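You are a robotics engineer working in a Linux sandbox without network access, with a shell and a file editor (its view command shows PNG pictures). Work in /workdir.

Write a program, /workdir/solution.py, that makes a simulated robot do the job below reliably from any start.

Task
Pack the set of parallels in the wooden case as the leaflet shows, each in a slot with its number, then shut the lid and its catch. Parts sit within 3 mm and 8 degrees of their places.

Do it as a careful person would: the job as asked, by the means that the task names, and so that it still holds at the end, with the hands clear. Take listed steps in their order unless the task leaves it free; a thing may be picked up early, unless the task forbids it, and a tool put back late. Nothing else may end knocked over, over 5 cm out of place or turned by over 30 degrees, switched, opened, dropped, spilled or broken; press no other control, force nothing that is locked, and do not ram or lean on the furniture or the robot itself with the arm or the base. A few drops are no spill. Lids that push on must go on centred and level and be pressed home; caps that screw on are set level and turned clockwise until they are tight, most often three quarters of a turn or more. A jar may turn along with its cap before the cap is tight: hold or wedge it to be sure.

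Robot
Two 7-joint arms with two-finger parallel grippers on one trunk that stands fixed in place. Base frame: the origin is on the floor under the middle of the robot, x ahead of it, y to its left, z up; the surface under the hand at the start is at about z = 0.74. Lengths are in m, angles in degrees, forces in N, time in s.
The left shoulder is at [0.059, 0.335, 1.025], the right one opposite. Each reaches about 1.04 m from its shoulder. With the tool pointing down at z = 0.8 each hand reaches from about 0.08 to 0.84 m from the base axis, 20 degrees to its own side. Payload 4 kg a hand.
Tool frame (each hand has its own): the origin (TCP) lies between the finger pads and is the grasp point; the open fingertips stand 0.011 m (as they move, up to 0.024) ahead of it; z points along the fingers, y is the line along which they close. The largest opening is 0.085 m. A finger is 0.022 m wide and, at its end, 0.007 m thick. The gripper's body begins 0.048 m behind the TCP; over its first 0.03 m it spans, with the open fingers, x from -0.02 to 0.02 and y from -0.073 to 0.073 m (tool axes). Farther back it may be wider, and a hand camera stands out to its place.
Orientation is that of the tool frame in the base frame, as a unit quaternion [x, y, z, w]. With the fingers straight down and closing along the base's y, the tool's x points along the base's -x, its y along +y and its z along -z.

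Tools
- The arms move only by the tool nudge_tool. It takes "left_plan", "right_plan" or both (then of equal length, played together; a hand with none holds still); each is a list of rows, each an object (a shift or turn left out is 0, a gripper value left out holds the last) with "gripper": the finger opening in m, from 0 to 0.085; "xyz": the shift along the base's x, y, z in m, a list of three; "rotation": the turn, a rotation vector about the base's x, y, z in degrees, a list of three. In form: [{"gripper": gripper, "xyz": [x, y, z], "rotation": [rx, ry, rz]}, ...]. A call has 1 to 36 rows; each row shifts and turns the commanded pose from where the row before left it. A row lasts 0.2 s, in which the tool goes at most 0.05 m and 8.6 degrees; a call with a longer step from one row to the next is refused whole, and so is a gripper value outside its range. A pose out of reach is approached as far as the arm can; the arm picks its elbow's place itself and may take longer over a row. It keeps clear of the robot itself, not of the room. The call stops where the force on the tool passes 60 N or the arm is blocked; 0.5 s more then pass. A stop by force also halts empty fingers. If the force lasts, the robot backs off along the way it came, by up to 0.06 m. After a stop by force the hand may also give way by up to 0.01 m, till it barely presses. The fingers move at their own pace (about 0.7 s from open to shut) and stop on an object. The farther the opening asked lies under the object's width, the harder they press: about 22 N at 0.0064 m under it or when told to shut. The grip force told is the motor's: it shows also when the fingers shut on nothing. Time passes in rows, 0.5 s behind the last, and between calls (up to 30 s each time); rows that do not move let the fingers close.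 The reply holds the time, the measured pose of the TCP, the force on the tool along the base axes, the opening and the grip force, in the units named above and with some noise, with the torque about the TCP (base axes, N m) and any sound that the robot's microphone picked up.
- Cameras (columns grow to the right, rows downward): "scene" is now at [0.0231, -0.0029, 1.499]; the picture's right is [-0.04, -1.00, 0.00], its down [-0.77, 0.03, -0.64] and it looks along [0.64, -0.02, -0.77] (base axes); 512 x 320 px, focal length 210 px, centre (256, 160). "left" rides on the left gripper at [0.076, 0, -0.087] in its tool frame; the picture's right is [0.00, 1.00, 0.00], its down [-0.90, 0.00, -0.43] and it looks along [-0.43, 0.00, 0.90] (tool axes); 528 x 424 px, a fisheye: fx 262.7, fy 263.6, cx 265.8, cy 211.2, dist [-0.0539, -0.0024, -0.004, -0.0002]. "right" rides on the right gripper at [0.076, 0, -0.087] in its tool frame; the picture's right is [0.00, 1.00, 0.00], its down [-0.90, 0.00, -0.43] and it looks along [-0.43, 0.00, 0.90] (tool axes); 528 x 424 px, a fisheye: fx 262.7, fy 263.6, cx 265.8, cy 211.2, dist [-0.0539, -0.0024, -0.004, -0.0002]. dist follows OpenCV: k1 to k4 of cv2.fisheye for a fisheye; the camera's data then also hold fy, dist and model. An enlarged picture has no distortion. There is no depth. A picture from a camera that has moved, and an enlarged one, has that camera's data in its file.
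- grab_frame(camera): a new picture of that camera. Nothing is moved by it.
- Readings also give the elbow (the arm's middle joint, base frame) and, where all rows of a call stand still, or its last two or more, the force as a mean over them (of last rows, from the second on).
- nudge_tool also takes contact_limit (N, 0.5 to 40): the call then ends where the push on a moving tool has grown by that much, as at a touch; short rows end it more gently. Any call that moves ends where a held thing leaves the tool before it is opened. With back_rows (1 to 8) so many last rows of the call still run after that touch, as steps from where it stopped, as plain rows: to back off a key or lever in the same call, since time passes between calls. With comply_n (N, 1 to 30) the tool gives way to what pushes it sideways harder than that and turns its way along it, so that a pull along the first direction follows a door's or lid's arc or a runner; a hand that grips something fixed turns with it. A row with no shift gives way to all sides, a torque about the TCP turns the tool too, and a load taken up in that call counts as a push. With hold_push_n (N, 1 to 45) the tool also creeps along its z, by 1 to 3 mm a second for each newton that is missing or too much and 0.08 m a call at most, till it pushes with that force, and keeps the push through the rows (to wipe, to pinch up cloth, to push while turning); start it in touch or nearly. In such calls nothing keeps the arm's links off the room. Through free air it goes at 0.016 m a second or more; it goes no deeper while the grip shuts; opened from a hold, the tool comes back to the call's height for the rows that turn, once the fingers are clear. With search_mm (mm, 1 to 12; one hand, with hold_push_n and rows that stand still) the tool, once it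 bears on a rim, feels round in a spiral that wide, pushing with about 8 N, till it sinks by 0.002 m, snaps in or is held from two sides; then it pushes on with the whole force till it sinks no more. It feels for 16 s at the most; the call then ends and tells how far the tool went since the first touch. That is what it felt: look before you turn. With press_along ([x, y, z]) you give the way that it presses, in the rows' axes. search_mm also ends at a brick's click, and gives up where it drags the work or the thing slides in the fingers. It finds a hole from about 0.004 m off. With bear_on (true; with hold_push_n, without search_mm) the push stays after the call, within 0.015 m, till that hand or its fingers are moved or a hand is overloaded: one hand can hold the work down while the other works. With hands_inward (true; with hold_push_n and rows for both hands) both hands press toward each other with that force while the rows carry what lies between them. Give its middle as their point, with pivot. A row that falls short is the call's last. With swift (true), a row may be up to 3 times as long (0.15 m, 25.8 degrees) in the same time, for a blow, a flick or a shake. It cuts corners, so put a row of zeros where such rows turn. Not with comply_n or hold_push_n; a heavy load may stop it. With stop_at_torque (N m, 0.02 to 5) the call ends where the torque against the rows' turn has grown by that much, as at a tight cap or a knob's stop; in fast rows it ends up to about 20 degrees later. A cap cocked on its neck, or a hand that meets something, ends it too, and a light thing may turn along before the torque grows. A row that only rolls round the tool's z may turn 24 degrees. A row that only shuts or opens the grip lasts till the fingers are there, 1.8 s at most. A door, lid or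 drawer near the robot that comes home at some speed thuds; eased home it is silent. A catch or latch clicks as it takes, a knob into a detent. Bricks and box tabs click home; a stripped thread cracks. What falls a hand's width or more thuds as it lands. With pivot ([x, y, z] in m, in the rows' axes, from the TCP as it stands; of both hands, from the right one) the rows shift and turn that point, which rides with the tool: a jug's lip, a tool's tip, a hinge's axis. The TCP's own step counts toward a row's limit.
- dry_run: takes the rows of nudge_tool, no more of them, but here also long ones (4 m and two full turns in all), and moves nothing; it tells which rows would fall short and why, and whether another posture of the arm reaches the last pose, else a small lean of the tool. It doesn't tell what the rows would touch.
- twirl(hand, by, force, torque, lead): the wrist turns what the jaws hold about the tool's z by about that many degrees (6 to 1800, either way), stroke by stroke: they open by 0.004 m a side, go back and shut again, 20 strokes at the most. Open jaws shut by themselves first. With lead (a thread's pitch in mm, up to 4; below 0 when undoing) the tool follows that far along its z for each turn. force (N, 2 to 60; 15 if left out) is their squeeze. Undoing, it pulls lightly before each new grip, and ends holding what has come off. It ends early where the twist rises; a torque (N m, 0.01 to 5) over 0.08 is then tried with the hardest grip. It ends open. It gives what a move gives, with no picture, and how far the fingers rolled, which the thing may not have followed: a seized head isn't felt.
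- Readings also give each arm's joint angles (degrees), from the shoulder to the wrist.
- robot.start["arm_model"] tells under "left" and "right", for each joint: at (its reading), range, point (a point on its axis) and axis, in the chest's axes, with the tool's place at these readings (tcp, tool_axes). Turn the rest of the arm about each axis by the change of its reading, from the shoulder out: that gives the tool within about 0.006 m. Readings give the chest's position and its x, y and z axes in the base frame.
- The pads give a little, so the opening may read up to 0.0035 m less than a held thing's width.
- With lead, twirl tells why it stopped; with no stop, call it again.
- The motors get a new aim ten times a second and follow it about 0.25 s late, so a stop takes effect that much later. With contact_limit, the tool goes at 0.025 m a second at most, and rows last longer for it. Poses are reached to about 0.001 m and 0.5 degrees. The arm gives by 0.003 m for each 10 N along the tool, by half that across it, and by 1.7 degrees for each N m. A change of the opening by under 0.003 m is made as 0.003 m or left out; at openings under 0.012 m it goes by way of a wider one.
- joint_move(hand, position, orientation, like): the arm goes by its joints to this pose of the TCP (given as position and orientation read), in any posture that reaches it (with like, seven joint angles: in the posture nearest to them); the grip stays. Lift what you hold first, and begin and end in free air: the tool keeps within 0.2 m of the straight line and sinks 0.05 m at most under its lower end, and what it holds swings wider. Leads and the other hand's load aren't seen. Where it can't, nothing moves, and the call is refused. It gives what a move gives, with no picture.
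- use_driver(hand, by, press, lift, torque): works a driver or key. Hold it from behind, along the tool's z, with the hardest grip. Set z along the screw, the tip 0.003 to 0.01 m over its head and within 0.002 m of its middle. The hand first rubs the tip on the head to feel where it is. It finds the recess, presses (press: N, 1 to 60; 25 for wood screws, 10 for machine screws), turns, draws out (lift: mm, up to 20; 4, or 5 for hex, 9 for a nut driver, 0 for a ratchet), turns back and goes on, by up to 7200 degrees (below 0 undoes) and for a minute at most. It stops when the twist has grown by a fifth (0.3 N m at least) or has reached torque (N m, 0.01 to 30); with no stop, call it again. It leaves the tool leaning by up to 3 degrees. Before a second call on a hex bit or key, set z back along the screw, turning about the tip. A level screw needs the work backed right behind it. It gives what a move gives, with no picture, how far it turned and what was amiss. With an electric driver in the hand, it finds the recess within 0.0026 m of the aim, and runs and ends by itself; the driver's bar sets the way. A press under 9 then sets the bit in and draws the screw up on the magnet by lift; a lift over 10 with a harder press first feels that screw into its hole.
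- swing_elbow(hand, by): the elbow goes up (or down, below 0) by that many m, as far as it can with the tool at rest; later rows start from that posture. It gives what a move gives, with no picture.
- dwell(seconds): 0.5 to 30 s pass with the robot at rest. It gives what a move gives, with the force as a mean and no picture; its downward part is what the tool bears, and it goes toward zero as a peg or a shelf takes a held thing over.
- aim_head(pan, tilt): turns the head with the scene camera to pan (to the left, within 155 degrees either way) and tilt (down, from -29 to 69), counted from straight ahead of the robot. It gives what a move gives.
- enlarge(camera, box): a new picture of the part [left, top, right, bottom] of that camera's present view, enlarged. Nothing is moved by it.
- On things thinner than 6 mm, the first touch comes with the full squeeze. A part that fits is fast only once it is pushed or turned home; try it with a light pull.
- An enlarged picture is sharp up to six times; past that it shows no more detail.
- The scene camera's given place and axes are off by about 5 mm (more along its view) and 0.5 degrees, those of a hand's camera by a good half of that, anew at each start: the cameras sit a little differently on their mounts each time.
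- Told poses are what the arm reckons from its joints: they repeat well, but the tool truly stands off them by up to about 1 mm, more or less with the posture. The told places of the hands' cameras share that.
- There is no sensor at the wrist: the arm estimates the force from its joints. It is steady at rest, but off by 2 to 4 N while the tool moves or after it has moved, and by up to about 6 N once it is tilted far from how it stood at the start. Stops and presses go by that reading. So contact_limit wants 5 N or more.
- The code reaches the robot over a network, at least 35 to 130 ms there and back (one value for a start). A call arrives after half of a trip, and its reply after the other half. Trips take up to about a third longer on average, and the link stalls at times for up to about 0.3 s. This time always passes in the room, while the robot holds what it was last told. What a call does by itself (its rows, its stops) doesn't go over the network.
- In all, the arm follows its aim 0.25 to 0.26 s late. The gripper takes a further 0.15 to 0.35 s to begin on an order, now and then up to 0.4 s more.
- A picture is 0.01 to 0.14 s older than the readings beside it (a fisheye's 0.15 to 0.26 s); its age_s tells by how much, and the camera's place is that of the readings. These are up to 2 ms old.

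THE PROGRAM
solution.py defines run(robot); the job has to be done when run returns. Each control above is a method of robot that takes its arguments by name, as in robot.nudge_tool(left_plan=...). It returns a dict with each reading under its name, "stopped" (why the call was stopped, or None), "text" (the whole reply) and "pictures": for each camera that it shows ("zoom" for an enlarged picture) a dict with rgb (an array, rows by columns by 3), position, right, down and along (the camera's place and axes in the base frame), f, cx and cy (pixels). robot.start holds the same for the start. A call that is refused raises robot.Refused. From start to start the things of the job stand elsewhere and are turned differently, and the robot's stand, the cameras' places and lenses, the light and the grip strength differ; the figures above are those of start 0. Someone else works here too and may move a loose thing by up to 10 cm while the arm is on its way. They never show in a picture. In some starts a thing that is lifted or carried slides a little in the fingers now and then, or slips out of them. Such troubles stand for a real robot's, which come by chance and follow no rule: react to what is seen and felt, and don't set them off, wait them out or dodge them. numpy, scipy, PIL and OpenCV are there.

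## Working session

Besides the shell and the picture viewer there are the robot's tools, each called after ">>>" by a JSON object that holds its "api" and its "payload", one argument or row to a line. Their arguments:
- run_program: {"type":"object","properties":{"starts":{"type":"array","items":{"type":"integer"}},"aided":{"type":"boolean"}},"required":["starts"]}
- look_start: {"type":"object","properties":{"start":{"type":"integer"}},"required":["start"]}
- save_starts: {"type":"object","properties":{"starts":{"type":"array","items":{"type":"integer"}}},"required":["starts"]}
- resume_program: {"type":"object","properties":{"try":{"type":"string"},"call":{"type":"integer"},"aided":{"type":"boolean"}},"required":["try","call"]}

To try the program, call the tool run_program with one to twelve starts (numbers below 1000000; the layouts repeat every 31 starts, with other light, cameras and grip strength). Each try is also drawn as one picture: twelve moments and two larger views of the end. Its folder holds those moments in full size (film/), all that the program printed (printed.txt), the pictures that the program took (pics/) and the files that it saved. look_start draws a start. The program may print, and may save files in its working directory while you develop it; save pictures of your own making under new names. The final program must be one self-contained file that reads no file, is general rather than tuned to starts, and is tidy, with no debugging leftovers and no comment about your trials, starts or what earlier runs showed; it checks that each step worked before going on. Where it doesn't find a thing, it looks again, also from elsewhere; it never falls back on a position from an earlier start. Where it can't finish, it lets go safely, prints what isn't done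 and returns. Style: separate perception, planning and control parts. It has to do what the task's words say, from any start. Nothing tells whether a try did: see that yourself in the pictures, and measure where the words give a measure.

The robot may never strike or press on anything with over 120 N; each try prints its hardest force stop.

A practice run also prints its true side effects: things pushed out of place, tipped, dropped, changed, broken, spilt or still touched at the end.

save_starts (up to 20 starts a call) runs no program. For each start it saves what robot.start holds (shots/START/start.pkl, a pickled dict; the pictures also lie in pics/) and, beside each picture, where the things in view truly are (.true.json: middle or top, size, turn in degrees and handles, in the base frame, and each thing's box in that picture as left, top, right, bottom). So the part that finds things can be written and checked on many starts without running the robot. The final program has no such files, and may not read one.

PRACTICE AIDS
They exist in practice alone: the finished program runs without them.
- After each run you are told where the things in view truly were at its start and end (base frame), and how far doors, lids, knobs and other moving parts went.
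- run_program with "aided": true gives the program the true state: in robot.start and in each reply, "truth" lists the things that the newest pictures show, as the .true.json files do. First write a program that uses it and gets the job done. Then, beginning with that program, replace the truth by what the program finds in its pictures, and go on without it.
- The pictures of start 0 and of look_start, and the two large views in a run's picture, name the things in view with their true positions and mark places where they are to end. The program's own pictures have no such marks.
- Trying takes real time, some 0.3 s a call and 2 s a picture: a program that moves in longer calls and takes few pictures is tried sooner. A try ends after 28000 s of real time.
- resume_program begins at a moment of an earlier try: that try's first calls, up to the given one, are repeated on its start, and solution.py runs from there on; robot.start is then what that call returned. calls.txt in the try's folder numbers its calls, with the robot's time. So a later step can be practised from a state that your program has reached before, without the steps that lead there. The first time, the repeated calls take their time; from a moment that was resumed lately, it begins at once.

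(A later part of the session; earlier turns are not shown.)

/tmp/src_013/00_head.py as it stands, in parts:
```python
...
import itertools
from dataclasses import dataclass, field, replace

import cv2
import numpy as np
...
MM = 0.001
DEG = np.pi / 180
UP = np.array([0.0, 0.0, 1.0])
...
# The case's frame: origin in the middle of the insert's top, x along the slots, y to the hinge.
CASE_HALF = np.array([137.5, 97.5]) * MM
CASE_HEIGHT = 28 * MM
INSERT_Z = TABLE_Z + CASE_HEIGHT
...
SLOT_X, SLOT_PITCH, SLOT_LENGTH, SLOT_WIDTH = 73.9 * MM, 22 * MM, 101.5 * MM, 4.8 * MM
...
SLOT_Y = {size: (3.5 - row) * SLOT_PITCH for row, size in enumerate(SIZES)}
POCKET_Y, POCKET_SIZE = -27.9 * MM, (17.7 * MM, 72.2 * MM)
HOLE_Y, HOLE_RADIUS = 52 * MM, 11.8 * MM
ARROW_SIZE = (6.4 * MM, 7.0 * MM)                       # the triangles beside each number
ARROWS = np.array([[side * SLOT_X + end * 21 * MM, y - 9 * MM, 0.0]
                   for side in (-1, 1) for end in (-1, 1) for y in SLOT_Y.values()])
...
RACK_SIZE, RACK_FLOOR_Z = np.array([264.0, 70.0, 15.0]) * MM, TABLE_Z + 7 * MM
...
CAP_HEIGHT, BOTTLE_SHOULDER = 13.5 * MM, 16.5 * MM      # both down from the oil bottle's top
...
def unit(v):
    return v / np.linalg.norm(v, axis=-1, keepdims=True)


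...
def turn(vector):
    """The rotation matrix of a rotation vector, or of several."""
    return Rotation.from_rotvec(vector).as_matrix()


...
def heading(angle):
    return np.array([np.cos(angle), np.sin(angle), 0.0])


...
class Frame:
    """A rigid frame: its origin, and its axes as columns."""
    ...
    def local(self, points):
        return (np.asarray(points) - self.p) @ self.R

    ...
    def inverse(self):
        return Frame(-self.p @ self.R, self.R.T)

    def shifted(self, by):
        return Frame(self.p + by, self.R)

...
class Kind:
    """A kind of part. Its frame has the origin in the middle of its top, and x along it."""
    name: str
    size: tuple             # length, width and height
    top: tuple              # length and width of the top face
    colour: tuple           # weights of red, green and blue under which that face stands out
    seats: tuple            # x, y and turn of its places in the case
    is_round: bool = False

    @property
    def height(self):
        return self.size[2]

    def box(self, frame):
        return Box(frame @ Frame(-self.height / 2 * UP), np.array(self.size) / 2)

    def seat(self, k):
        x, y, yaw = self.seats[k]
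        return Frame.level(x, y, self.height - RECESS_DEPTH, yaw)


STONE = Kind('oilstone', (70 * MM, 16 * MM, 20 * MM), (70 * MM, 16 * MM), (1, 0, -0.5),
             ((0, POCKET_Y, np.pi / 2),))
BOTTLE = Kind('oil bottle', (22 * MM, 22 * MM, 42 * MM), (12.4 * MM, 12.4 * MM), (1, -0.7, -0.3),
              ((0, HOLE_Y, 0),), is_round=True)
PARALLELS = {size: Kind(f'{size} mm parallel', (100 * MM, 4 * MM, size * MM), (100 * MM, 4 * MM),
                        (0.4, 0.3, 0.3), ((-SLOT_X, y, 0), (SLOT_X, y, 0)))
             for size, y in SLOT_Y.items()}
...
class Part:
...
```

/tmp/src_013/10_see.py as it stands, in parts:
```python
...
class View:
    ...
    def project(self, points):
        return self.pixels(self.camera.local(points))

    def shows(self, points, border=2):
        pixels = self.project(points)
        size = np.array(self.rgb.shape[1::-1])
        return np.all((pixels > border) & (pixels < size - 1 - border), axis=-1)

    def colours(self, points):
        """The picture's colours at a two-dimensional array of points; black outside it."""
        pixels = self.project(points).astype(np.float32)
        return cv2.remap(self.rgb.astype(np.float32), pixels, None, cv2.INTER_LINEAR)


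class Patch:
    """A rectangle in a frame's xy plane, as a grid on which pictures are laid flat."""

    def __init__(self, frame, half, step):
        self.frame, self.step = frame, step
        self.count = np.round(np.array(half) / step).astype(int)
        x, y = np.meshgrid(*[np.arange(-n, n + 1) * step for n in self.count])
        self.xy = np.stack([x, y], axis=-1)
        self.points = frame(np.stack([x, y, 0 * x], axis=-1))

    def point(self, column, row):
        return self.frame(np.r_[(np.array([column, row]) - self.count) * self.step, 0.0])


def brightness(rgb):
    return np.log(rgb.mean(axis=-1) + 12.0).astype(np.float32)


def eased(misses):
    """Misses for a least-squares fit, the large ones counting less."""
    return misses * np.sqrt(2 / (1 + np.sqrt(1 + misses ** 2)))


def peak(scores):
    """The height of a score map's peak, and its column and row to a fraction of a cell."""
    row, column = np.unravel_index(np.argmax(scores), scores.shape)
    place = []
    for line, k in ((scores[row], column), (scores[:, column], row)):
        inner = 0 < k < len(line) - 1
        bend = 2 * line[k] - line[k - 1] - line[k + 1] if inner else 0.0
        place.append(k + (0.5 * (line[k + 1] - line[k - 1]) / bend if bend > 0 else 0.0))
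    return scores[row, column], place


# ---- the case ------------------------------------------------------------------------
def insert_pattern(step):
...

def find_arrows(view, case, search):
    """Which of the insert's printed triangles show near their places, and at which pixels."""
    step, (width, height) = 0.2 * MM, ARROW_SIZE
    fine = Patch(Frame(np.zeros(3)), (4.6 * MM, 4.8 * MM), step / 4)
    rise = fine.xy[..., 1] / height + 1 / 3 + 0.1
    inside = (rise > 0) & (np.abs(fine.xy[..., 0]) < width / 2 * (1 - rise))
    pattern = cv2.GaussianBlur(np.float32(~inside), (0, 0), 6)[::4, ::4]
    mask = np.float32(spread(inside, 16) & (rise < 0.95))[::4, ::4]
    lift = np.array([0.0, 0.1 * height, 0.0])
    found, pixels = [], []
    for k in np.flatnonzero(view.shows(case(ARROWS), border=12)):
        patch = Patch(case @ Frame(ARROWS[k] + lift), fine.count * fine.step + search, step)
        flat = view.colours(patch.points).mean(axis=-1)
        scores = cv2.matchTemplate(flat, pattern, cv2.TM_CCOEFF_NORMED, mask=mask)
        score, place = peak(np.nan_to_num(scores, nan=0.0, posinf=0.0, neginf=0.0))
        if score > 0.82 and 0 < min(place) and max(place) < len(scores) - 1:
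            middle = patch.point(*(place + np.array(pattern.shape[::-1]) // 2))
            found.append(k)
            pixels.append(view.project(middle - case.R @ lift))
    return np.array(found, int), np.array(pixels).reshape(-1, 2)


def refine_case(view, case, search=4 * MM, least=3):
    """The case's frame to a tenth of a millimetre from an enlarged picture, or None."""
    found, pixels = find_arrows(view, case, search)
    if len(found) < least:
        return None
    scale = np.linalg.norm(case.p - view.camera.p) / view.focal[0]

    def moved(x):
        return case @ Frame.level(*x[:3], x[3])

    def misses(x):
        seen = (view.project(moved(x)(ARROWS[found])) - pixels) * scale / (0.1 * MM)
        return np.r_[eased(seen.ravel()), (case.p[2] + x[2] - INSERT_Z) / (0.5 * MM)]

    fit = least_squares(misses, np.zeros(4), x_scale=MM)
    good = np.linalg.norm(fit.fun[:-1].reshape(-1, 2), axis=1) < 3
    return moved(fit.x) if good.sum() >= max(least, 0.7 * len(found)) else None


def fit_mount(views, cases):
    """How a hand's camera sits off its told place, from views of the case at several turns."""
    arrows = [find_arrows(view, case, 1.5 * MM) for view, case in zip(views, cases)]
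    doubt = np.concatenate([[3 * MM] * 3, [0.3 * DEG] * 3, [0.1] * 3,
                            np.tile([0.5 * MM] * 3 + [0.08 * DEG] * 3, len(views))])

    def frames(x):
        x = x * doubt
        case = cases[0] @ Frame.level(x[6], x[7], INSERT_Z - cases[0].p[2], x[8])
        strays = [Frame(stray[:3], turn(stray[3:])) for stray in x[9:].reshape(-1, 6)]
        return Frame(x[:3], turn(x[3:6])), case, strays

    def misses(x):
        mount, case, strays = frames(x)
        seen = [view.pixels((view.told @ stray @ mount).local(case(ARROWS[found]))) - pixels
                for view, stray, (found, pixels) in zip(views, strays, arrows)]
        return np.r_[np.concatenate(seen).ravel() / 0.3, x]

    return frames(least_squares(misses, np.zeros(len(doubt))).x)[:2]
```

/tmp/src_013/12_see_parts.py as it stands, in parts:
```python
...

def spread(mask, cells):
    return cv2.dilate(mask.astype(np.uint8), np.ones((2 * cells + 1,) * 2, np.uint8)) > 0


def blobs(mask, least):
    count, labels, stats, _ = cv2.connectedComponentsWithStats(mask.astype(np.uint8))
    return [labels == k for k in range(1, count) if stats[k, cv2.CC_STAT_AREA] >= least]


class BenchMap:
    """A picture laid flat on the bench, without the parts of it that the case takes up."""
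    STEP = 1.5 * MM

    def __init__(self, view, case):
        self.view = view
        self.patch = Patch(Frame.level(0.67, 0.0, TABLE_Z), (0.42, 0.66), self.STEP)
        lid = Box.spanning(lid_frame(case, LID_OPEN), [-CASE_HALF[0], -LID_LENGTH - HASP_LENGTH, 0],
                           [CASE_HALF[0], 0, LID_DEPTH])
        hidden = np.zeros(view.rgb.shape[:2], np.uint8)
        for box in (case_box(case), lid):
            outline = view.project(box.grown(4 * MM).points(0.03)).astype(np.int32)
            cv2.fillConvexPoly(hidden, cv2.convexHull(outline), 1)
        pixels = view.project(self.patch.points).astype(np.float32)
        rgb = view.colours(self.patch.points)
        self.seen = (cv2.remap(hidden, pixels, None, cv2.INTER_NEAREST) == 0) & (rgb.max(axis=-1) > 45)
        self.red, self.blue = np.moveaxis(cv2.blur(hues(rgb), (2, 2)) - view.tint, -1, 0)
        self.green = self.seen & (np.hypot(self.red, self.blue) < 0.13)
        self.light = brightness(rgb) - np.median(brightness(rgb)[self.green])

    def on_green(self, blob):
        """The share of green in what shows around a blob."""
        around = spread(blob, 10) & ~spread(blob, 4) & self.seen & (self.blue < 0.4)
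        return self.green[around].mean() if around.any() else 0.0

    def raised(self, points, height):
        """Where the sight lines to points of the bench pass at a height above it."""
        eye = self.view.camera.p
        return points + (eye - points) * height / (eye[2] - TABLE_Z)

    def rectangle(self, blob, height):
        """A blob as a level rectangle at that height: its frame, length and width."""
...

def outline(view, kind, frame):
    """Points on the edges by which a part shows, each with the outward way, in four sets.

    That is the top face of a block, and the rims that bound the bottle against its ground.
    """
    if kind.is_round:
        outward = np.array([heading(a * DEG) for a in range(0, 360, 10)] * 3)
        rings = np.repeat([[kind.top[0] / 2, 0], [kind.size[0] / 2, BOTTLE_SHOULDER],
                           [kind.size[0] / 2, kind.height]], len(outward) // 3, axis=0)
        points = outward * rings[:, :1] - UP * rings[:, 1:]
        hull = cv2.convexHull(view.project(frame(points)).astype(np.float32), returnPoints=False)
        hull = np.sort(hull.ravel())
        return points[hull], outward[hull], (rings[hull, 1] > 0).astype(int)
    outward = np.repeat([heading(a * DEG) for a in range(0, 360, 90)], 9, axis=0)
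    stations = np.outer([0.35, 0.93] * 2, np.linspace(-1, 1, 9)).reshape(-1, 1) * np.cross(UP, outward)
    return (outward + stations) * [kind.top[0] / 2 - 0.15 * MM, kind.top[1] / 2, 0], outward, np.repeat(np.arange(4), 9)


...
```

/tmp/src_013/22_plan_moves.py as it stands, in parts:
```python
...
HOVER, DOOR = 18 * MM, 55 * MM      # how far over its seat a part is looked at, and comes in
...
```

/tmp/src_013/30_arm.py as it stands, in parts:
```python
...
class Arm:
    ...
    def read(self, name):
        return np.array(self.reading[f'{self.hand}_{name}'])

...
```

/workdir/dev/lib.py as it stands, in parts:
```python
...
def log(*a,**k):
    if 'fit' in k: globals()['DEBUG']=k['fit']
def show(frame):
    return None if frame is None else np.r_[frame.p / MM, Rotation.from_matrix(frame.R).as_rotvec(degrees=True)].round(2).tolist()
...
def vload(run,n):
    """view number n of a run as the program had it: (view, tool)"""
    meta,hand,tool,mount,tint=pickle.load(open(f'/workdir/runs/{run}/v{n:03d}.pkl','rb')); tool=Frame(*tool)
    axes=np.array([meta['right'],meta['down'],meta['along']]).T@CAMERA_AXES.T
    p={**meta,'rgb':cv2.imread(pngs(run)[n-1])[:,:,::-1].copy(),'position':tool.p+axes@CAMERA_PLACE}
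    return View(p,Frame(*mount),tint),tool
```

View /workdir/pics/a.png

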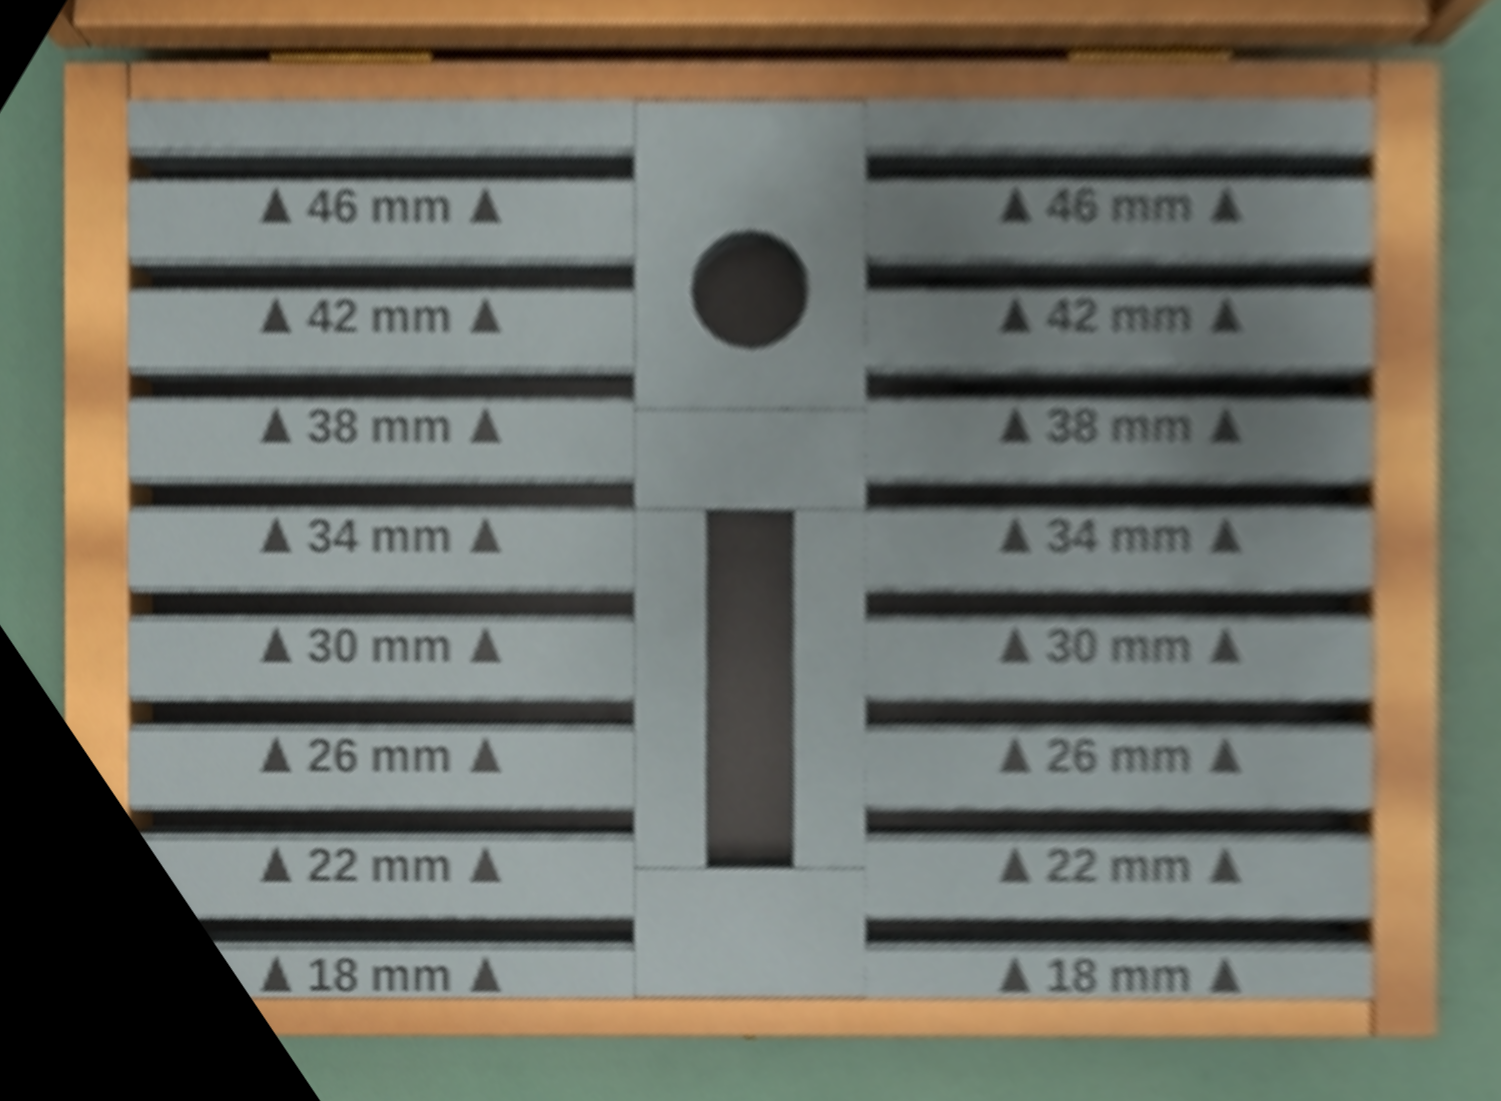

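```bash
cd /workdir; python3 - <<'E'
p='src/00_head.py'; s=open(p).read()
s=s.replace("CASE_HALF = np.array([137.5, 97.5]) * MM\n","CASE_HALF, INSERT_HALF = np.array([137.3, 97.3]) * MM, np.array([124.6, 89.7]) * MM\n")
s=s.replace('''    top: tuple              # length and width of the top face
    colour: tuple           # weights of red, green and blue under which that face stands out
''','''    top: tuple              # length and width of the top face
''')
s=s.replace('''(70 * MM, 16 * MM), (1, 0, -0.5),
             ((0, POCKET_Y, np.pi / 2),))''','''(70 * MM, 16 * MM), ((0, POCKET_Y, np.pi / 2),))''')
s=s.replace('''(12.4 * MM, 12.4 * MM), (1, -0.7, -0.3),
              ((0, HOLE_Y, 0),), is_round=True)''','''(12.4 * MM, 12.4 * MM), ((0, HOLE_Y, 0),), True)''')
s=s.replace('''                        (0.4, 0.3, 0.3), ((-SLOT_X''','''                        ((-SLOT_X''')
open(p,'w').write(s)

p='src/10_see.py'; s=open(p).read()
a=s.index("    def colours(self, points):"); b=s.index("class Patch:")
s=s[:a]+'''    def sample(self, image, points):
        """An image of this view at a two-dimensional array of points; zero outside it."""
        return cv2.remap(image, self.project(points).astype(np.float32), None, cv2.INTER_LINEAR)

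    def colours(self, points):
        return self.sample(self.rgb.astype(np.float32), points)

    @cached_property
    def slopes(self):
        """The products xx, xy and yy of how the colours change along x and y of the picture."""
        rgb = cv2.GaussianBlur(np.log(self.rgb.astype(np.float32) + 25), (0, 0), 1.1)
        y, x = np.gradient(rgb, axis=(0, 1))
        return np.dstack([(a * b).mean(axis=-1) for a, b in ((x, x), (x, y), (y, y))])

    def edges(self, points, along):
        """How clearly, from 0 to 1, an edge runs through the points in the given directions."""
        u, v = np.moveaxis(unit(self.project(points + MM * along) - self.project(points) + 1e-9), -1, 0)
        xx, xy, yy = np.moveaxis(self.sample(self.slopes, points), -1, 0)
        astray = np.clip(u * u * xx + 2 * u * v * xy + v * v * yy, 0, xx + yy)
        slope = np.maximum(np.sqrt(xx + yy - astray) - np.sqrt(astray), 0)
        return slope / (slope + 0.06)


'''+s[b:]
a=s.index("def eased("); b=s.index("def peak(")
s=s[:a]+s[b:]
a=s.index("# ---- the case ---"); b=s.index("def find_arrows")
s=s[:a]+'''def spread(mask, cells):
    return cv2.dilate(mask.astype(np.uint8), np.ones((2 * cells + 1,) * 2, np.uint8)) > 0


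# ---- fitting outlines -----------------------------------------------------------------
# An outline is an array of [point, direction of the edge there], in a thing's own frame.
def trace(lines, count):
    """The outline along some straight lines, each given by its two ends."""
    start, end = np.array(lines, float).swapaxes(0, 1)
    along = unit(end - start)
    points = np.linspace(start + MM * along, end - MM * along, count, axis=1)
    return np.stack(np.broadcast_arrays(points, along[:, None]), axis=2).reshape(-1, 2, 3)


def sides(corners):
    return list(zip(corners, np.roll(corners, 1, axis=0)))


def rectangle(x, y):
    return np.array([[x, y, 0], [-x, y, 0], [-x, -y, 0], [x, -y, 0]])


def climb(score, size):
    """The best of a few numbers of about unit spread, by differential evolution from zero."""
    random = np.random.default_rng(0)
    xs = random.normal(0, 1.3, (1500, size)) * (random.random((1500, size)) < 0.6)
    scores = score(xs)
    for step in 0.4 * 0.78 ** np.arange(18):
        best = np.argsort(-scores)[:40]
        a, b, c = xs[random.choice(best, (3, 350))]
        young = np.where(random.random(a.shape) < 0.7, a, b) + random.random((350, 1)) ** 2 * (b - c)
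        young += random.normal(0, step, a.shape) * (random.random(a.shape) < 0.5)
        xs, scores = np.vstack([xs[best], young]), np.r_[scores[best], score(young)]
    return xs[np.argmax(scores)]


def fit_outline(views, outlines, frame, freedom):
    """The frame near the given one that lays the outlines on the pictures' edges.

    `freedom` says how far it is likely off: three shifts and three turns in its own axes.
    Also returned is how clearly each point of the outlines then shows.
    """
    outlines = [o[view.shows(frame(o[:, 0]))] for view, o in zip(views, outlines)]
    if min(len(o) for o in outlines) < 8:
        return frame, np.zeros(1)

    def support(xs):
        origins = frame(xs[:, None, :3] * freedom[:3])
        axes = (frame.R @ turn(xs[:, 3:] * freedom[3:])).transpose(0, 2, 1)
        return np.hstack([view.edges(origins + o[:, 0] @ axes, o[:, 1] @ axes)
                          for view, o in zip(views, outlines)])

    x = climb(lambda xs: support(xs).mean(axis=1) - 0.015 * np.log1p(xs ** 2).sum(axis=1), 6)
    fitted = frame @ Frame(x[:3] * freedom[:3], turn(x[3:] * freedom[3:]))
    log(fit=(outlines, fitted, support(x[None])[0]))
    return fitted, support(x[None])[0]


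def leeway(x, y, z, roll, pitch, yaw):
    """A freedom for a fit, from millimetres and degrees."""
    return np.array([x * MM, y * MM, z * MM, roll * DEG, pitch * DEG, yaw * DEG])


# ---- the case -------------------------------------------------------------------------
def case_patterns(step):
    """The open case from above: the shades of its insert, and where it is of wood."""
    fine = Patch(Frame(np.zeros(3)), (CASE_HALF + 10 * MM) // step * step, step / 4)
    x, y = np.abs(fine.xy[..., 0]), fine.xy[..., 1]
    shade = np.ones(x.shape, np.float32)
    for slot_y in SLOT_Y.values():
        shade[(np.abs(x - SLOT_X) < 24 * MM) & (np.abs(y - slot_y + 8.3 * MM) < 2.8 * MM)] = 0.8
        shade[(np.abs(x - SLOT_X) < SLOT_LENGTH / 2) & (np.abs(y - slot_y) < SLOT_WIDTH / 2)] = 0
    shade[(x < POCKET_SIZE[0] / 2) & (np.abs(y - POCKET_Y) < POCKET_SIZE[1] / 2)] = 0
    shade[np.hypot(x, y - HOLE_Y) < HOLE_RADIUS] = 0
    wood = (x < CASE_HALF[0]) & (y > -CASE_HALF[1]) & (np.abs(fine.xy) > INSERT_HALF).any(axis=-1)
    return [cv2.GaussianBlur(np.float32(pattern), (0, 0), 2.5)[::4, ::4] for pattern in (shade, wood)]


def match_case(view, around, half, yaws, step):
    """The best place for the open case near a frame, and how well it fits (up to 1)."""
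    shade, wood = case_patterns(step)
    inner = (slice(int(20 * MM / step), -int(20 * MM / step)),) * 2
    patch = Patch(around, (half, half), step)
    rgb = view.colours(patch.points)
    light, warmth = brightness(rgb), np.log((rgb[..., 0] + 12) / (rgb[..., 2] + 12))
    flat = np.dstack([np.clip(light - cv2.GaussianBlur(light, (0, 0), 20 * MM / step), -0.6, 0.3),
                      np.clip(warmth - view.tint[0] + view.tint[1], 0.4, 0.8)]).astype(np.float32)
    noise = np.random.default_rng(0).normal(0, 0.01, flat.shape).astype(np.float32)
    middle, best = tuple(patch.count.astype(float)), (-1.0, None)
    for yaw in yaws:
        turned = noise + cv2.warpAffine(flat, cv2.getRotationMatrix2D(middle, yaw / DEG, 1),
                                        light.shape, borderValue=(0.0, 0.4))
        score, place = peak(cv2.matchTemplate(turned[inner][..., 0], shade[inner], cv2.TM_CCOEFF_NORMED)
                            + cv2.matchTemplate(turned[..., 1], wood, cv2.TM_CCOEFF_NORMED))
        if score / 2 > best[0]:
            shift = (np.array(place) + np.array(wood.shape[::-1]) // 2 - patch.count) * step
            best = score / 2, around @ Frame.level(0, 0, 0, yaw) @ Frame(np.r_[shift, 0.0])
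    return best


def find_case(view):
    """The open case anywhere on the bench, or None."""
    bench = Frame.level(0.65, 0.0, INSERT_Z)
    _, rough = match_case(view, bench, 0.47, np.arange(0, 360, 3) * DEG, 3 * MM)
    yaws = [side + k * DEG for side in (0, np.pi) for k in range(-3, 4)]
    score, case = match_case(view, rough, 0.2, yaws, 1.5 * MM)
    return case if score > 0.4 else None


def case_outline():
    """The printed triangles, with two points on each side, and the border of the insert."""
    width, height = ARROW_SIZE
    arrow = np.array([[-width / 2, -height / 3, 0], [width / 2, -height / 3, 0], [0, 2 * height / 3, 0]])
    return np.vstack([trace(sides(place + arrow), 5).reshape(3, 5, 2, 3)[:, 1::2].reshape(-1, 2, 3)
                      for place in ARROWS] + [trace(sides(rectangle(*INSERT_HALF)), 20)])


def refine_case(view, case, near):
    """The case's frame to a few tenths of a millimetre around a point of it, or None."""
    about = Frame(case.local(near) * [1, 1, 0])
    outline = case_outline() - [about.p, np.zeros(3)]
    level = Frame(np.r_[case.p[:2], INSERT_Z], case.R)
    fitted, support = fit_outline([view], [outline], level @ about, leeway(2, 2, 0.4, 0, 0, 0.6))
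    return fitted @ about.inverse() if np.sum(support > 0.3) >= 25 else None


'''+s[b:]
a=s.index("def refine_case(view, case, search"); b=s.index("def fit_mount")
s=s[:a]+s[b:]
open(p,'w').write(s)
s=open('src/00_head.py').read().replace("from dataclasses import dataclass, field, replace\n","from dataclasses import dataclass, field, replace\nfrom functools import cached_property\n"); open('src/00_head.py','w').write(s)

p='src/12_see_parts.py'; s=open(p).read()
a=s.index("def spread("); b=s.index("def blobs(")
s=s[:a]+s[b:]
a=s.index("def outline(")
s=s[:a]+'''def block_outline(size, eye):
    """The edges of those faces of a block that an eye sees."""
    half, lines = np.array(size) / 2, {}
    middle = -half[2] * UP
    for axis, sign in itertools.product(range(3), (1, -1)):
        u, v = np.delete(np.diag(half), axis, axis=0)
        centre = middle + sign * half[axis] * np.eye(3)[axis]
        corners = centre + rectangle(1, 1)[:, :2] @ [u, v]
        if sign * unit(eye - centre)[axis] * np.abs(unit(eye - centre)) @ (u + v) > 0.2 * MM or \\
                sign * unit(eye - centre)[axis] > 0.3:
            lines.update({tuple((a + b).round(6)): (a, b) for a, b in sides(corners)})
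    return trace(list(lines.values()), 9)


def bottle_outline(height, eye):
    """The rims and the flanks of the oil bottle that an eye sees."""
    cap, body = BOTTLE.top[0] / 2, BOTTLE.size[0] / 2
    outward = np.array([heading(a * DEG) for a in range(0, 360, 15)])
    parts = []
    for radius, depth, whole in ((cap, 0, eye[2] > 0), (cap, CAP_HEIGHT, False),
                                 (body, BOTTLE_SHOULDER, eye[2] > 0), (body, height, eye[2] < -height)):
        rim = np.stack([radius * outward - depth * UP, np.cross(UP, outward)], axis=1)
        parts.append(rim[whole | (outward @ eye > radius)])
    if np.linalg.norm(eye[:2]) > 0.3 * np.linalg.norm(eye):
        across = unit(np.cross(UP, eye))
        parts.append(trace([(s * r * across - a * UP, s * r * across - b * UP) for s in (1, -1)
                            for r, a, b in ((cap, 0, CAP_HEIGHT), (body, BOTTLE_SHOULDER, height))], 5))
    return np.vstack(parts)


def fit_part(views, kind, frame, freedom, sunk=0.0):
    """A part's frame near the given one, and how clearly it shows there, from 0 to 1."""
    height, eyes = kind.height - sunk, [frame.local(view.camera.p) for view in views]
    outlines = [bottle_outline(height, eye) if kind.is_round
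                else block_outline((*kind.size[:2], height), eye) for eye in eyes]
    fitted, support = fit_outline(views, outlines, frame, freedom)
    return fitted, support.mean()


def find_parallels(view, rack):
    """The parallels that stand across a rack, each known by the height of its top."""
    kind, step = PARALLELS[34], 0.5 * MM
    around = Frame.level(*rack.p[:2], RACK_FLOOR_Z + kind.height, rack.yaw + np.pi / 2)
    fine = Patch(around, np.array(kind.top) / 2 + 4 * MM, step)
    pattern = np.float32((np.abs(fine.xy) < np.array(kind.top) / 2).all(axis=-1))
    places = Patch(around, (12 * MM, RACK_SIZE[0] / 2 + 10 * MM), step)
    flat = view.colours(Patch(around, (fine.count + places.count) * step, step).points).mean(axis=-1)
    scores = cv2.matchTemplate(flat, cv2.GaussianBlur(pattern, (0, 0), 1.0), cv2.TM_CCOEFF_NORMED)
    parts = []
    while scores.max() > 0.45:
        _, (column, row) = peak(scores)
        scores[max(int(row) - 20, 0):int(row) + 21] = 0
        sight, fits = places.point(column, row) - view.camera.p, []
        for kind in PARALLELS.values():
            top = view.camera.p + sight * (RACK_FLOOR_Z + kind.height - view.camera.p[2]) / sight[2]
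            top += around.R[:, 0] * (around.local(around.p) - around.local(top))[0]
            frame, clear = fit_part([view], kind, Frame(top, around.R), leeway(3, 0.5, 0.3, 0, 0, 0.7))
            fits.append((clear, Part(kind, frame)))
        log(rackfit=fits)
        clear, part = max(fits, key=lambda fit: fit[0])
        if clear > 0.3:
            parts.append(part)
    return parts


'''
open(p,'w').write(s)
E
cat >> dev/lib.py <<'E'
def draw_fit(im,view,s=1,k=0):
    outlines,frame,sup=DEBUG; o=outlines[k]; sup=sup[sum(len(x) for x in outlines[:k]):]
    for p,v in zip(view.project(frame(o[:,0])),sup): cv2.circle(im,tuple((((p+.5)*s-.5)*16).astype(int)),24,(0,int(255*min(1,v*2)),int(255*max(0,1-v*2))),-1,cv2.LINE_AA,4)
E
cat > /tmp/t2.py <<'E'
exec(open('/workdir/dev/lib.py').read())
import re,time
RUNS=sorted(r.split('/')[-1] for r in glob.glob('/workdir/runs/01[13]_*') if not r.endswith('42'))
def watches(run):
    case=None; kind=None
    for l in open(f'/workdir/runs/{run}/log.txt'):
        w=l.split()
        if w[2]=='CAL':
            m=re.findall(r'\[([^\]]*)\]',l); case=Frame.level(*map(float,m[2].split()),float(w[-1])*DEG)
        if w[2]=='TAKE': kind=PARALLELS[int(w[3])] if w[3].isdigit() else (BOTTLE if w[3]=='oil' else STONE); first=True
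        if w[2]=='watch':
            v,tool=vload(run,int(w[1][1:]))
            if w[3]!='None':
                d=np.array(eval(re.findall(r'\[[^\]]*\]',l)[0])); case=case@Frame(d[:3]*MM,turn(d[3:]*DEG))
            seats=[case@kind.seat(k) for k in range(len(kind.seats))]
            g=min(seats,key=lambda s:np.linalg.norm(s.p-tool.p))
            if g.R[:,0]@tool.R[:,0]<0: g=g@Frame.level(0,0,0,np.pi)
            yield int(w[1][1:]),v,tool,case,kind,(g.shifted(HOVER*UP) if first else g),first
            first=False
E
cat > /tmp/t3.py <<'E'
exec(open('/tmp/t2.py').read())
for run in RUNS[int(sys.argv[1])::2]:
    res=[]; cnt=[]; co=[]; sc=[]
    for n,v,tool,case,kind,g,first in watches(run):
        if not first: continue
        about=Frame(case.local(g.p)*[1,1,0])
        t=time.time(); c=refine_case(v,case@Frame.level(1.5*MM,-1.5*MM,0,0.4*DEG),g.p); t=time.time()-t
        cnt.append((DEBUG[2]>0.3).sum())
        d=show((case@about).inverse()@DEBUG[1]@Frame(np.zeros(3))) if c is None else show((case@about).inverse()@c@about); res.append(d)
        if max(map(abs,d[:2]))>0.6 or c is None: print('    ',n,kind.name,d,cnt[-1])
        w,_=vload(run,n-1); t2=time.time(); s,c=match_case(w,case,0.28,np.arange(-3,4,1.5)*DEG,2*MM); t2=time.time()-t2; co.append(show(case.inverse()@c)); sc.append(s)
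    if res: print(run,'sd',np.std(res,0).round(2)[[0,1,2,5]],'mean',np.mean(res,0).round(2)[:3],'cnt',min(cnt),'t %.2f %.2f'%(t,t2),'| coarse',np.abs(co).max(0).round(1)[[0,1,5]],'score %.2f %.2f'%(min(sc),max(sc)))
E
export OMP_NUM_THREADS=1 OPENBLAS_NUM_THREADS=1; (python3 /tmp/t3.py 0 > /tmp/o0 & python3 /tmp/t3.py 1 > /tmp/o1; wait); cat /tmp/o0 /tmp/o1
```

```text
011_start0 sd [0. 0. 0. 0.] mean [0.14 0.06 0.16] cnt 189 t 0.33 0.05 | coarse [0.6 0.4 0. ] score 0.73 0.73
     40 38 mm parallel [-1.19, -0.51, 0.02, 0.0, 0.0, -0.0] 93
     44 34 mm parallel [-0.85, -0.22, -0.17, 0.0, 0.0, 0.05] 87
     48 34 mm parallel [-1.17, -0.35, 0.57, 0.0, 0.0, 0.04] 69
     52 30 mm parallel [-1.37, -0.2, 0.65, 0.0, 0.0, 0.07] 71
     56 30 mm parallel [-1.13, 0.09, 0.22, 0.0, 0.0, -0.04] 89
     60 26 mm parallel [-1.12, -0.04, 0.43, 0.0, 0.0, -0.03] 75
     64 26 mm parallel [-1.11, -0.52, 0.51, 0.0, 0.0, -0.06] 67
     68 22 mm parallel [-0.89, -0.55, 0.66, 0.0, 0.0, 0.03] 60
     72 22 mm parallel [-1.14, -0.07, 0.49, 0.0, 0.0, -0.42] 71
011_start13 sd [0.44 0.23 0.26 0.12] mean [-0.75 -0.26  0.28] cnt 60 t 0.14 0.05 | coarse [128.7  31.3   3. ] score 0.25 0.69
     24 42 mm parallel [-0.18, -0.97, 0.19, 0.0, 0.0, -0.01] 100
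     28 42 mm parallel [-0.05, -0.83, 0.28, 0.0, 0.0, 0.05] 129
     32 38 mm parallel [0.02, -0.97, 0.42, 0.0, 0.0, 0.11] 92
     36 38 mm parallel [-0.14, -0.84, 0.4, 0.0, 0.0, 0.09] 79
011_start23 sd [0.15 0.35 0.48 0.09] mean [-0.02 -0.42  0.67] cnt 66 t 0.24 0.11 | coarse [1.2 1.8 0. ] score 0.32 0.82
     39 38 mm parallel [-0.54, -0.61, 0.51, 0.0, 0.0, 0.11] 91
     43 34 mm parallel [-0.76, -0.15, 0.4, 0.0, 0.0, 0.1] 85
     47 34 mm parallel [-1.29, -0.21, 0.75, 0.0, 0.0, 0.07] 57
     51 30 mm parallel [-0.67, 0.02, 1.52, 0.0, 0.0, 0.09] 81
     55 30 mm parallel [-0.73, 0.15, 1.02, 0.0, 0.0, 0.03] 71
     59 26 mm parallel [-0.66, 0.6, 1.29, 0.0, 0.0, -0.1] 66
     67 22 mm parallel [-0.43, 0.78, 1.66, 0.0, 0.0, 0.03] 67
     71 22 mm parallel [-0.44, 1.19, 1.72, 0.0, 0.0, 0.07] 65
     75 18 mm parallel [-0.29, 1.0, 1.67, 0.0, 0.0, 0.21] 49
013_start12 sd [0.26 0.5  0.65 0.07] mean [-0.53  0.17  0.83] cnt 49 t 0.39 0.11 | coarse [ 1.8 21.5  0. ] score 0.30 0.82
     24 42 mm parallel [-0.16, -0.67, 1.1, 0.0, 0.0, 0.15] 108
     32 38 mm parallel [0.4, -1.66, -0.85, 0.0, 0.0, 0.16] 94
     36 38 mm parallel [0.39, -1.14, -0.15, 0.0, 0.0, 0.04] 90
     43 34 mm parallel [0.46, -0.75, -0.2, 0.0, 0.0, 0.07] 71
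     47 30 mm parallel [0.33, -0.73, -0.4, 0.0, 0.0, 0.06] 86
     55 26 mm parallel [0.45, -0.67, 0.1, 0.0, 0.0, 0.07] 70
     59 26 mm parallel [0.62, -0.64, 0.36, 0.0, 0.0, 0.07] 84
     63 22 mm parallel [0.7, -0.39, 0.39, 0.0, 0.0, 0.07] 83
     67 22 mm parallel [0.97, -0.5, 1.32, 0.0, 0.0, 0.19] 57
     71 18 mm parallel [1.15, -0.8, 1.19, 0.0, 0.0, 0.21] 57
     75 18 mm parallel [0.97, -0.93, 1.68, 0.0, 0.0, 0.15] 75
013_start36 sd [0.45 0.43 0.74 0.06] mean [ 0.36 -0.62  0.51] cnt 57 t 0.33 0.07 | coarse [ 1.7 21.3  1.5] score 0.32 0.71
     20 46 mm parallel [0.02, -0.61, 0.31, 0.0, 0.0, 0.07] 131
     44 34 mm parallel [-0.7, 0.23, 1.81, 0.0, 0.0, 0.12] 83
     48 34 mm parallel [-0.94, 0.45, 1.98, 0.0, 0.0, 0.06] 67
     52 30 mm parallel [-0.89, 0.34, 1.87, 0.0, 0.0, 0.15] 70
     56 30 mm parallel [-0.98, 0.34, 1.56, 0.0, 0.0, 0.17] 87
     60 26 mm parallel [-1.06, 0.53, 2.05, 0.0, 0.0, 0.05] 82
     64 26 mm parallel [-1.12, 0.57, 2.18, 0.0, 0.0, 0.16] 69
     68 22 mm parallel [-1.56, 0.74, 2.58, 0.0, 0.0, 0.12] 64
     72 22 mm parallel [-1.75, 1.02, 2.25, 0.0, 0.0, 0.2] 77
     76 18 mm parallel [-1.53, 0.79, 2.08, 0.0, 0.0, 0.05] 63
     80 18 mm parallel [-1.72, 0.41, 2.6, 0.0, 0.0, 0.11] 52
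013_start40 sd [0.65 0.41 0.84 0.07] mean [-0.71  0.26  1.44] cnt 52 t 0.22 0.14 | coarse [131.5  33.7   3. ] score 0.25 0.72
     36 38 mm parallel [-0.2, -1.01, 0.91, 0.0, 0.0, 0.07] 76
     40 38 mm parallel [-0.27, -0.92, 1.24, 0.0, 0.0, 0.11] 83
     44 34 mm parallel [-0.37, -1.0, 1.69, 0.0, 0.0, 0.13] 87
     48 34 mm parallel [-0.4, -1.03, 1.98, 0.0, 0.0, 0.16] 63
     52 30 mm parallel [-0.08, -0.94, 2.01, 0.0, 0.0, -0.01] 91
     56 30 mm parallel [-0.42, -0.97, 1.05, 0.0, 0.0, 0.09] 67
     60 26 mm parallel [-0.01, -0.82, 1.5, 0.0, 0.0, 0.02] 67
     72 22 mm parallel [0.43, -0.61, 2.34, 0.0, 0.0, -0.0] 62
     76 18 mm parallel [0.52, -0.69, 2.54, 0.0, 0.0, 0.18] 51
013_start43 sd [0.32 0.32 0.83 0.07] mean [-0.06 -0.63  1.41] cnt 51 t 0.19 0.06 | coarse [133.  44.   3.] score 0.28 0.77
     32 42 mm parallel [-0.74, 0.1, 0.56, 0.0, 0.0, 0.1] 106
     36 38 mm parallel [-0.89, -0.02, 1.42, 0.0, 0.0, 0.05] 80
     52 30 mm parallel [-0.77, 0.23, 0.52, 0.0, 0.0, 0.13] 75
     56 30 mm parallel [-0.8, 0.02, 0.48, 0.0, 0.0, 0.0] 77
     60 26 mm parallel [-0.95, 0.37, 0.51, 0.0, 0.0, 0.11] 70
     64 26 mm parallel [-1.45, 0.16, 0.14, 0.0, 0.0, 0.19] 69
     68 22 mm parallel [-1.37, 0.18, 0.41, 0.0, 0.0, 0.22] 65
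     72 22 mm parallel [-1.35, 0.22, 0.76, 0.0, 0.0, 0.11] 53
     76 18 mm parallel [-1.54, -0.11, 0.27, 0.0, 0.0, 0.31] 45
     80 18 mm parallel [-1.56, -0.19, 0.98, 0.0, 0.0, 0.23] 49
013_start46 sd [0.49 0.17 0.36 0.08] mean [-0.78  0.15  0.44] cnt 45 t 0.16 0.06 | coarse [129.8  44.3   3. ] score 0.25 0.82
     20 46 mm parallel [-0.45, 0.69, 0.5, 0.0, 0.0, 0.14] 133
     40 34 mm parallel [-0.65, -0.04, 1.27, 0.0, 0.0, 0.02] 67
     44 34 mm parallel [-0.63, -0.08, 0.47, 0.0, 0.0, 0.12] 72
     48 30 mm parallel [-0.67, 0.1, 1.43, 0.0, 0.0, 0.13] 81
     52 30 mm parallel [-1.1, -0.54, -0.04, 0.0, 0.0, 0.13] 73
     56 26 mm parallel [-0.95, -0.82, -0.46, 0.0, 0.0, 0.08] 68
     60 26 mm parallel [-1.17, -0.79, -1.05, 0.0, 0.0, -0.04] 74
     64 22 mm parallel [-1.24, -1.14, -0.74, 0.0, 0.0, -0.08] 69
     68 22 mm parallel [-1.07, -0.82, -0.61, 0.0, 0.0, 0.17] 58
     72 18 mm parallel [-0.78, -1.17, -0.19, 0.0, 0.0, 0.25] 54
013_start51 sd [0.39 0.6  0.75 0.08] mean [-0.64 -0.16  0.25] cnt 54 t 0.17 0.07 | coarse [ 2.1 20.   0. ] score 0.33 0.74
     20 46 mm parallel [0.7, 0.49, 0.65, 0.0, 0.0, -0.07] 110
     24 46 mm parallel [0.62, -0.0, -0.11, 0.0, 0.0, -0.03] 142
     28 42 mm parallel [0.8, 0.18, 0.33, 0.0, 0.0, -0.14] 121
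     32 42 mm parallel [0.61, 0.79, 0.7, 0.0, 0.0, -0.1] 97
     40 38 mm parallel [0.65, 0.48, 0.62, 0.0, 0.0, -0.24] 94
     44 34 mm parallel [0.66, 1.13, 0.63, 0.0, 0.0, 0.06] 63
     48 34 mm parallel [0.88, 0.98, 1.1, 0.0, 0.0, 0.06] 76
     52 30 mm parallel [0.61, 1.19, 0.97, 0.0, 0.0, -0.02] 86
     56 30 mm parallel [0.73, 1.33, 0.63, 0.0, 0.0, -0.12] 66
     60 26 mm parallel [0.98, 1.12, 0.64, 0.0, 0.0, 0.03] 70
     64 26 mm parallel [1.15, 1.64, 1.33, 0.0, 0.0, 0.2] 85
     68 22 mm parallel [1.04, 1.7, 1.04, 0.0, 0.0, 0.01] 78
     72 22 mm parallel [1.0, 2.83, 0.72, 0.0, 0.0, -0.18] 55
     76 18 mm parallel [0.94, 2.52, 0.83, 0.0, 0.0, 0.09] 43
011_start16 sd [0.29 0.82 0.38 0.11] mean [0.7  0.98 0.62] cnt 43 t 0.15 0.05 | coarse [132.6  43.1   3. ] score 0.26 0.72
     16 oilstone [0.65, 0.09, 0.51, 0.0, 0.0, 0.07] 89
     20 46 mm parallel [0.69, 0.35, 0.66, 0.0, 0.0, 0.09] 116
     48 34 mm parallel [-0.13, 0.73, 0.9, 0.0, 0.0, 0.06] 65
     52 30 mm parallel [-0.23, 1.09, 1.39, 0.0, 0.0, -0.03] 95
     56 30 mm parallel [-0.13, 0.64, 0.59, 0.0, 0.0, -0.01] 68
     60 26 mm parallel [0.04, 0.74, 0.91, 0.0, 0.0, 0.12] 69
     64 26 mm parallel [0.19, 0.73, 1.63, 0.0, 0.0, -0.06] 90
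     68 22 mm parallel [0.14, 0.8, 1.51, 0.0, 0.0, 0.13] 81
     72 22 mm parallel [0.64, 2.09, 1.3, 0.0, 0.0, -0.19] 64
011_start7 sd [0.29 0.49 0.42 0.09] mean [0.25 0.58 1.  ] cnt 64 t 0.19 0.07 | coarse [132.9  41.    3. ] score 0.26 0.77
     56 30 mm parallel [-0.35, 0.95, 1.79, 0.0, 0.0, -0.12] 94
     60 26 mm parallel [0.11, 0.8, 1.49, 0.0, 0.0, -0.15] 69
     72 22 mm parallel [0.22, 0.62, 1.52, 0.0, 0.0, -0.12] 53
     76 18 mm parallel [0.39, 1.05, 1.42, 0.0, 0.0, 0.12] 46
013_start34 sd [0.22 0.38 0.57 0.1 ] mean [0.09 0.31 0.76] cnt 46 t 0.17 0.05 | coarse [134.8  45.3   3. ] score 0.24 0.72
     24 42 mm parallel [0.75, -0.64, 0.7, 0.0, 0.0, -0.11] 124
     28 42 mm parallel [0.82, -0.6, 1.03, 0.0, 0.0, 0.01] 97
     32 38 mm parallel [0.75, -0.74, 0.54, 0.0, 0.0, -0.04] 78
     36 38 mm parallel [0.57, -1.41, 0.86, 0.0, 0.0, -0.27] 101
     40 34 mm parallel [0.66, -1.01, 0.57, 0.0, 0.0, -0.01] 82
     44 34 mm parallel [0.71, -0.94, 0.46, 0.0, 0.0, -0.01] 68
     48 30 mm parallel [0.73, -0.91, 0.45, 0.0, 0.0, -0.21] 70
     52 30 mm parallel [0.82, -1.46, 0.34, 0.0, 0.0, -0.22] 89
     56 26 mm parallel [0.77, -1.7, -0.11, 0.0, 0.0, -0.33] 71
     60 26 mm parallel [0.84, -0.89, 0.36, 0.0, 0.0, 0.03] 66
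     64 22 mm parallel [0.8, -1.12, 0.44, 0.0, 0.0, -0.17] 56
013_start37 sd [0.21 0.51 0.32 0.12] mean [ 0.66 -0.83  0.56] cnt 56 t 0.18 0.05 | coarse [ 1.7 19.8  0. ] score 0.35 0.72
     24 46 mm parallel [-0.64, -0.88, 0.67, 0.0, 0.0, 0.06] 127
     28 42 mm parallel [-0.89, -0.78, 0.69, 0.0, 0.0, 0.17] 106
     32 42 mm parallel [-1.33, -0.18, 0.77, 0.0, 0.0, 0.15] 122
     36 38 mm parallel [-1.22, -0.23, 0.54, 0.0, 0.0, 0.13] 87
     40 38 mm parallel [-1.38, -0.71, 1.11, 0.0, 0.0, 0.31] 85
     44 34 mm parallel [-1.51, -0.84, 1.53, 0.0, 0.0, 0.26] 76
     48 34 mm parallel [-0.91, -0.43, 1.85, 0.0, 0.0, 0.26] 89
     52 30 mm parallel [-1.14, 0.04, 1.32, 0.0, 0.0, 0.37] 73
     56 30 mm parallel [-1.12, -0.43, 2.26, 0.0, 0.0, 0.26] 83
     60 26 mm parallel [-1.24, -0.45, 2.21, 0.0, 0.0, 0.23] 74
     64 26 mm parallel [-1.51, 0.27, 2.18, 0.0, 0.0, 0.32] 69
     68 22 mm parallel [-1.21, -0.08, 2.17, 0.0, 0.0, 0.27] 57
     72 22 mm parallel [-1.66, -0.59, 2.69, 0.0, 0.0, 0.2] 66
     76 18 mm parallel [-1.34, -0.51, 2.79, 0.0, 0.0, 0.28] 53
     80 18 mm parallel [-1.4, -0.21, 2.4, 0.0, 0.0, 0.24] 52
013_start41 sd [0.44 0.33 0.9  0.11] mean [-1.07 -0.35  1.42] cnt 52 t 0.26 0.05 | coarse [134.6  45.6   3. ] score 0.24 0.66
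     24 46 mm parallel [-0.61, -0.51, 0.39, 0.0, 0.0, 0.07] 145
     40 38 mm parallel [-0.63, -0.15, 1.09, 0.0, 0.0, 0.06] 85
     80 18 mm parallel [0.5, -0.86, 1.59, 0.0, 0.0, 0.37] 45
013_start45 sd [0.35 0.25 0.55 0.08] mean [-0.24 -0.17  1.16] cnt 45 t 0.18 0.05 | coarse [131.   45.4   3. ] score 0.24 0.78
     35 38 mm parallel [-0.07, -0.96, 0.34, 0.0, 0.0, 0.09] 96
     39 38 mm parallel [-0.09, -0.84, 0.5, 0.0, 0.0, 0.1] 80
     43 34 mm parallel [0.15, -0.96, 0.15, 0.0, 0.0, 0.2] 61
     47 34 mm parallel [0.12, -1.41, 0.48, 0.0, 0.0, -0.01] 99
     51 30 mm parallel [0.27, -1.48, 0.26, 0.0, 0.0, 0.12] 107
     55 30 mm parallel [-0.3, -1.42, 1.97, 0.0, 0.0, 0.28] 76
     59 26 mm parallel [-0.31, -2.15, 2.1, 0.0, 0.0, 0.19] 80
     63 26 mm parallel [-0.49, -1.6, 2.06, 0.0, 0.0, 0.37] 75
     67 22 mm parallel [-0.05, -1.63, 2.12, 0.0, 0.0, 0.37] 53
     71 22 mm parallel [0.07, -2.87, 2.86, 0.0, 0.0, 0.23] 76
     75 18 mm parallel [0.34, -2.92, 2.66, 0.0, 0.0, 0.26] 68
     79 18 mm parallel [0.21, -2.44, 3.88, 0.0, 0.0, 0.29] 43
013_start49 sd [0.22 0.9  1.15 0.11] mean [ 0.   -1.28  1.26] cnt 43 t 0.14 0.05 | coarse [131.2  41.7   3. ] score 0.24 0.70
```

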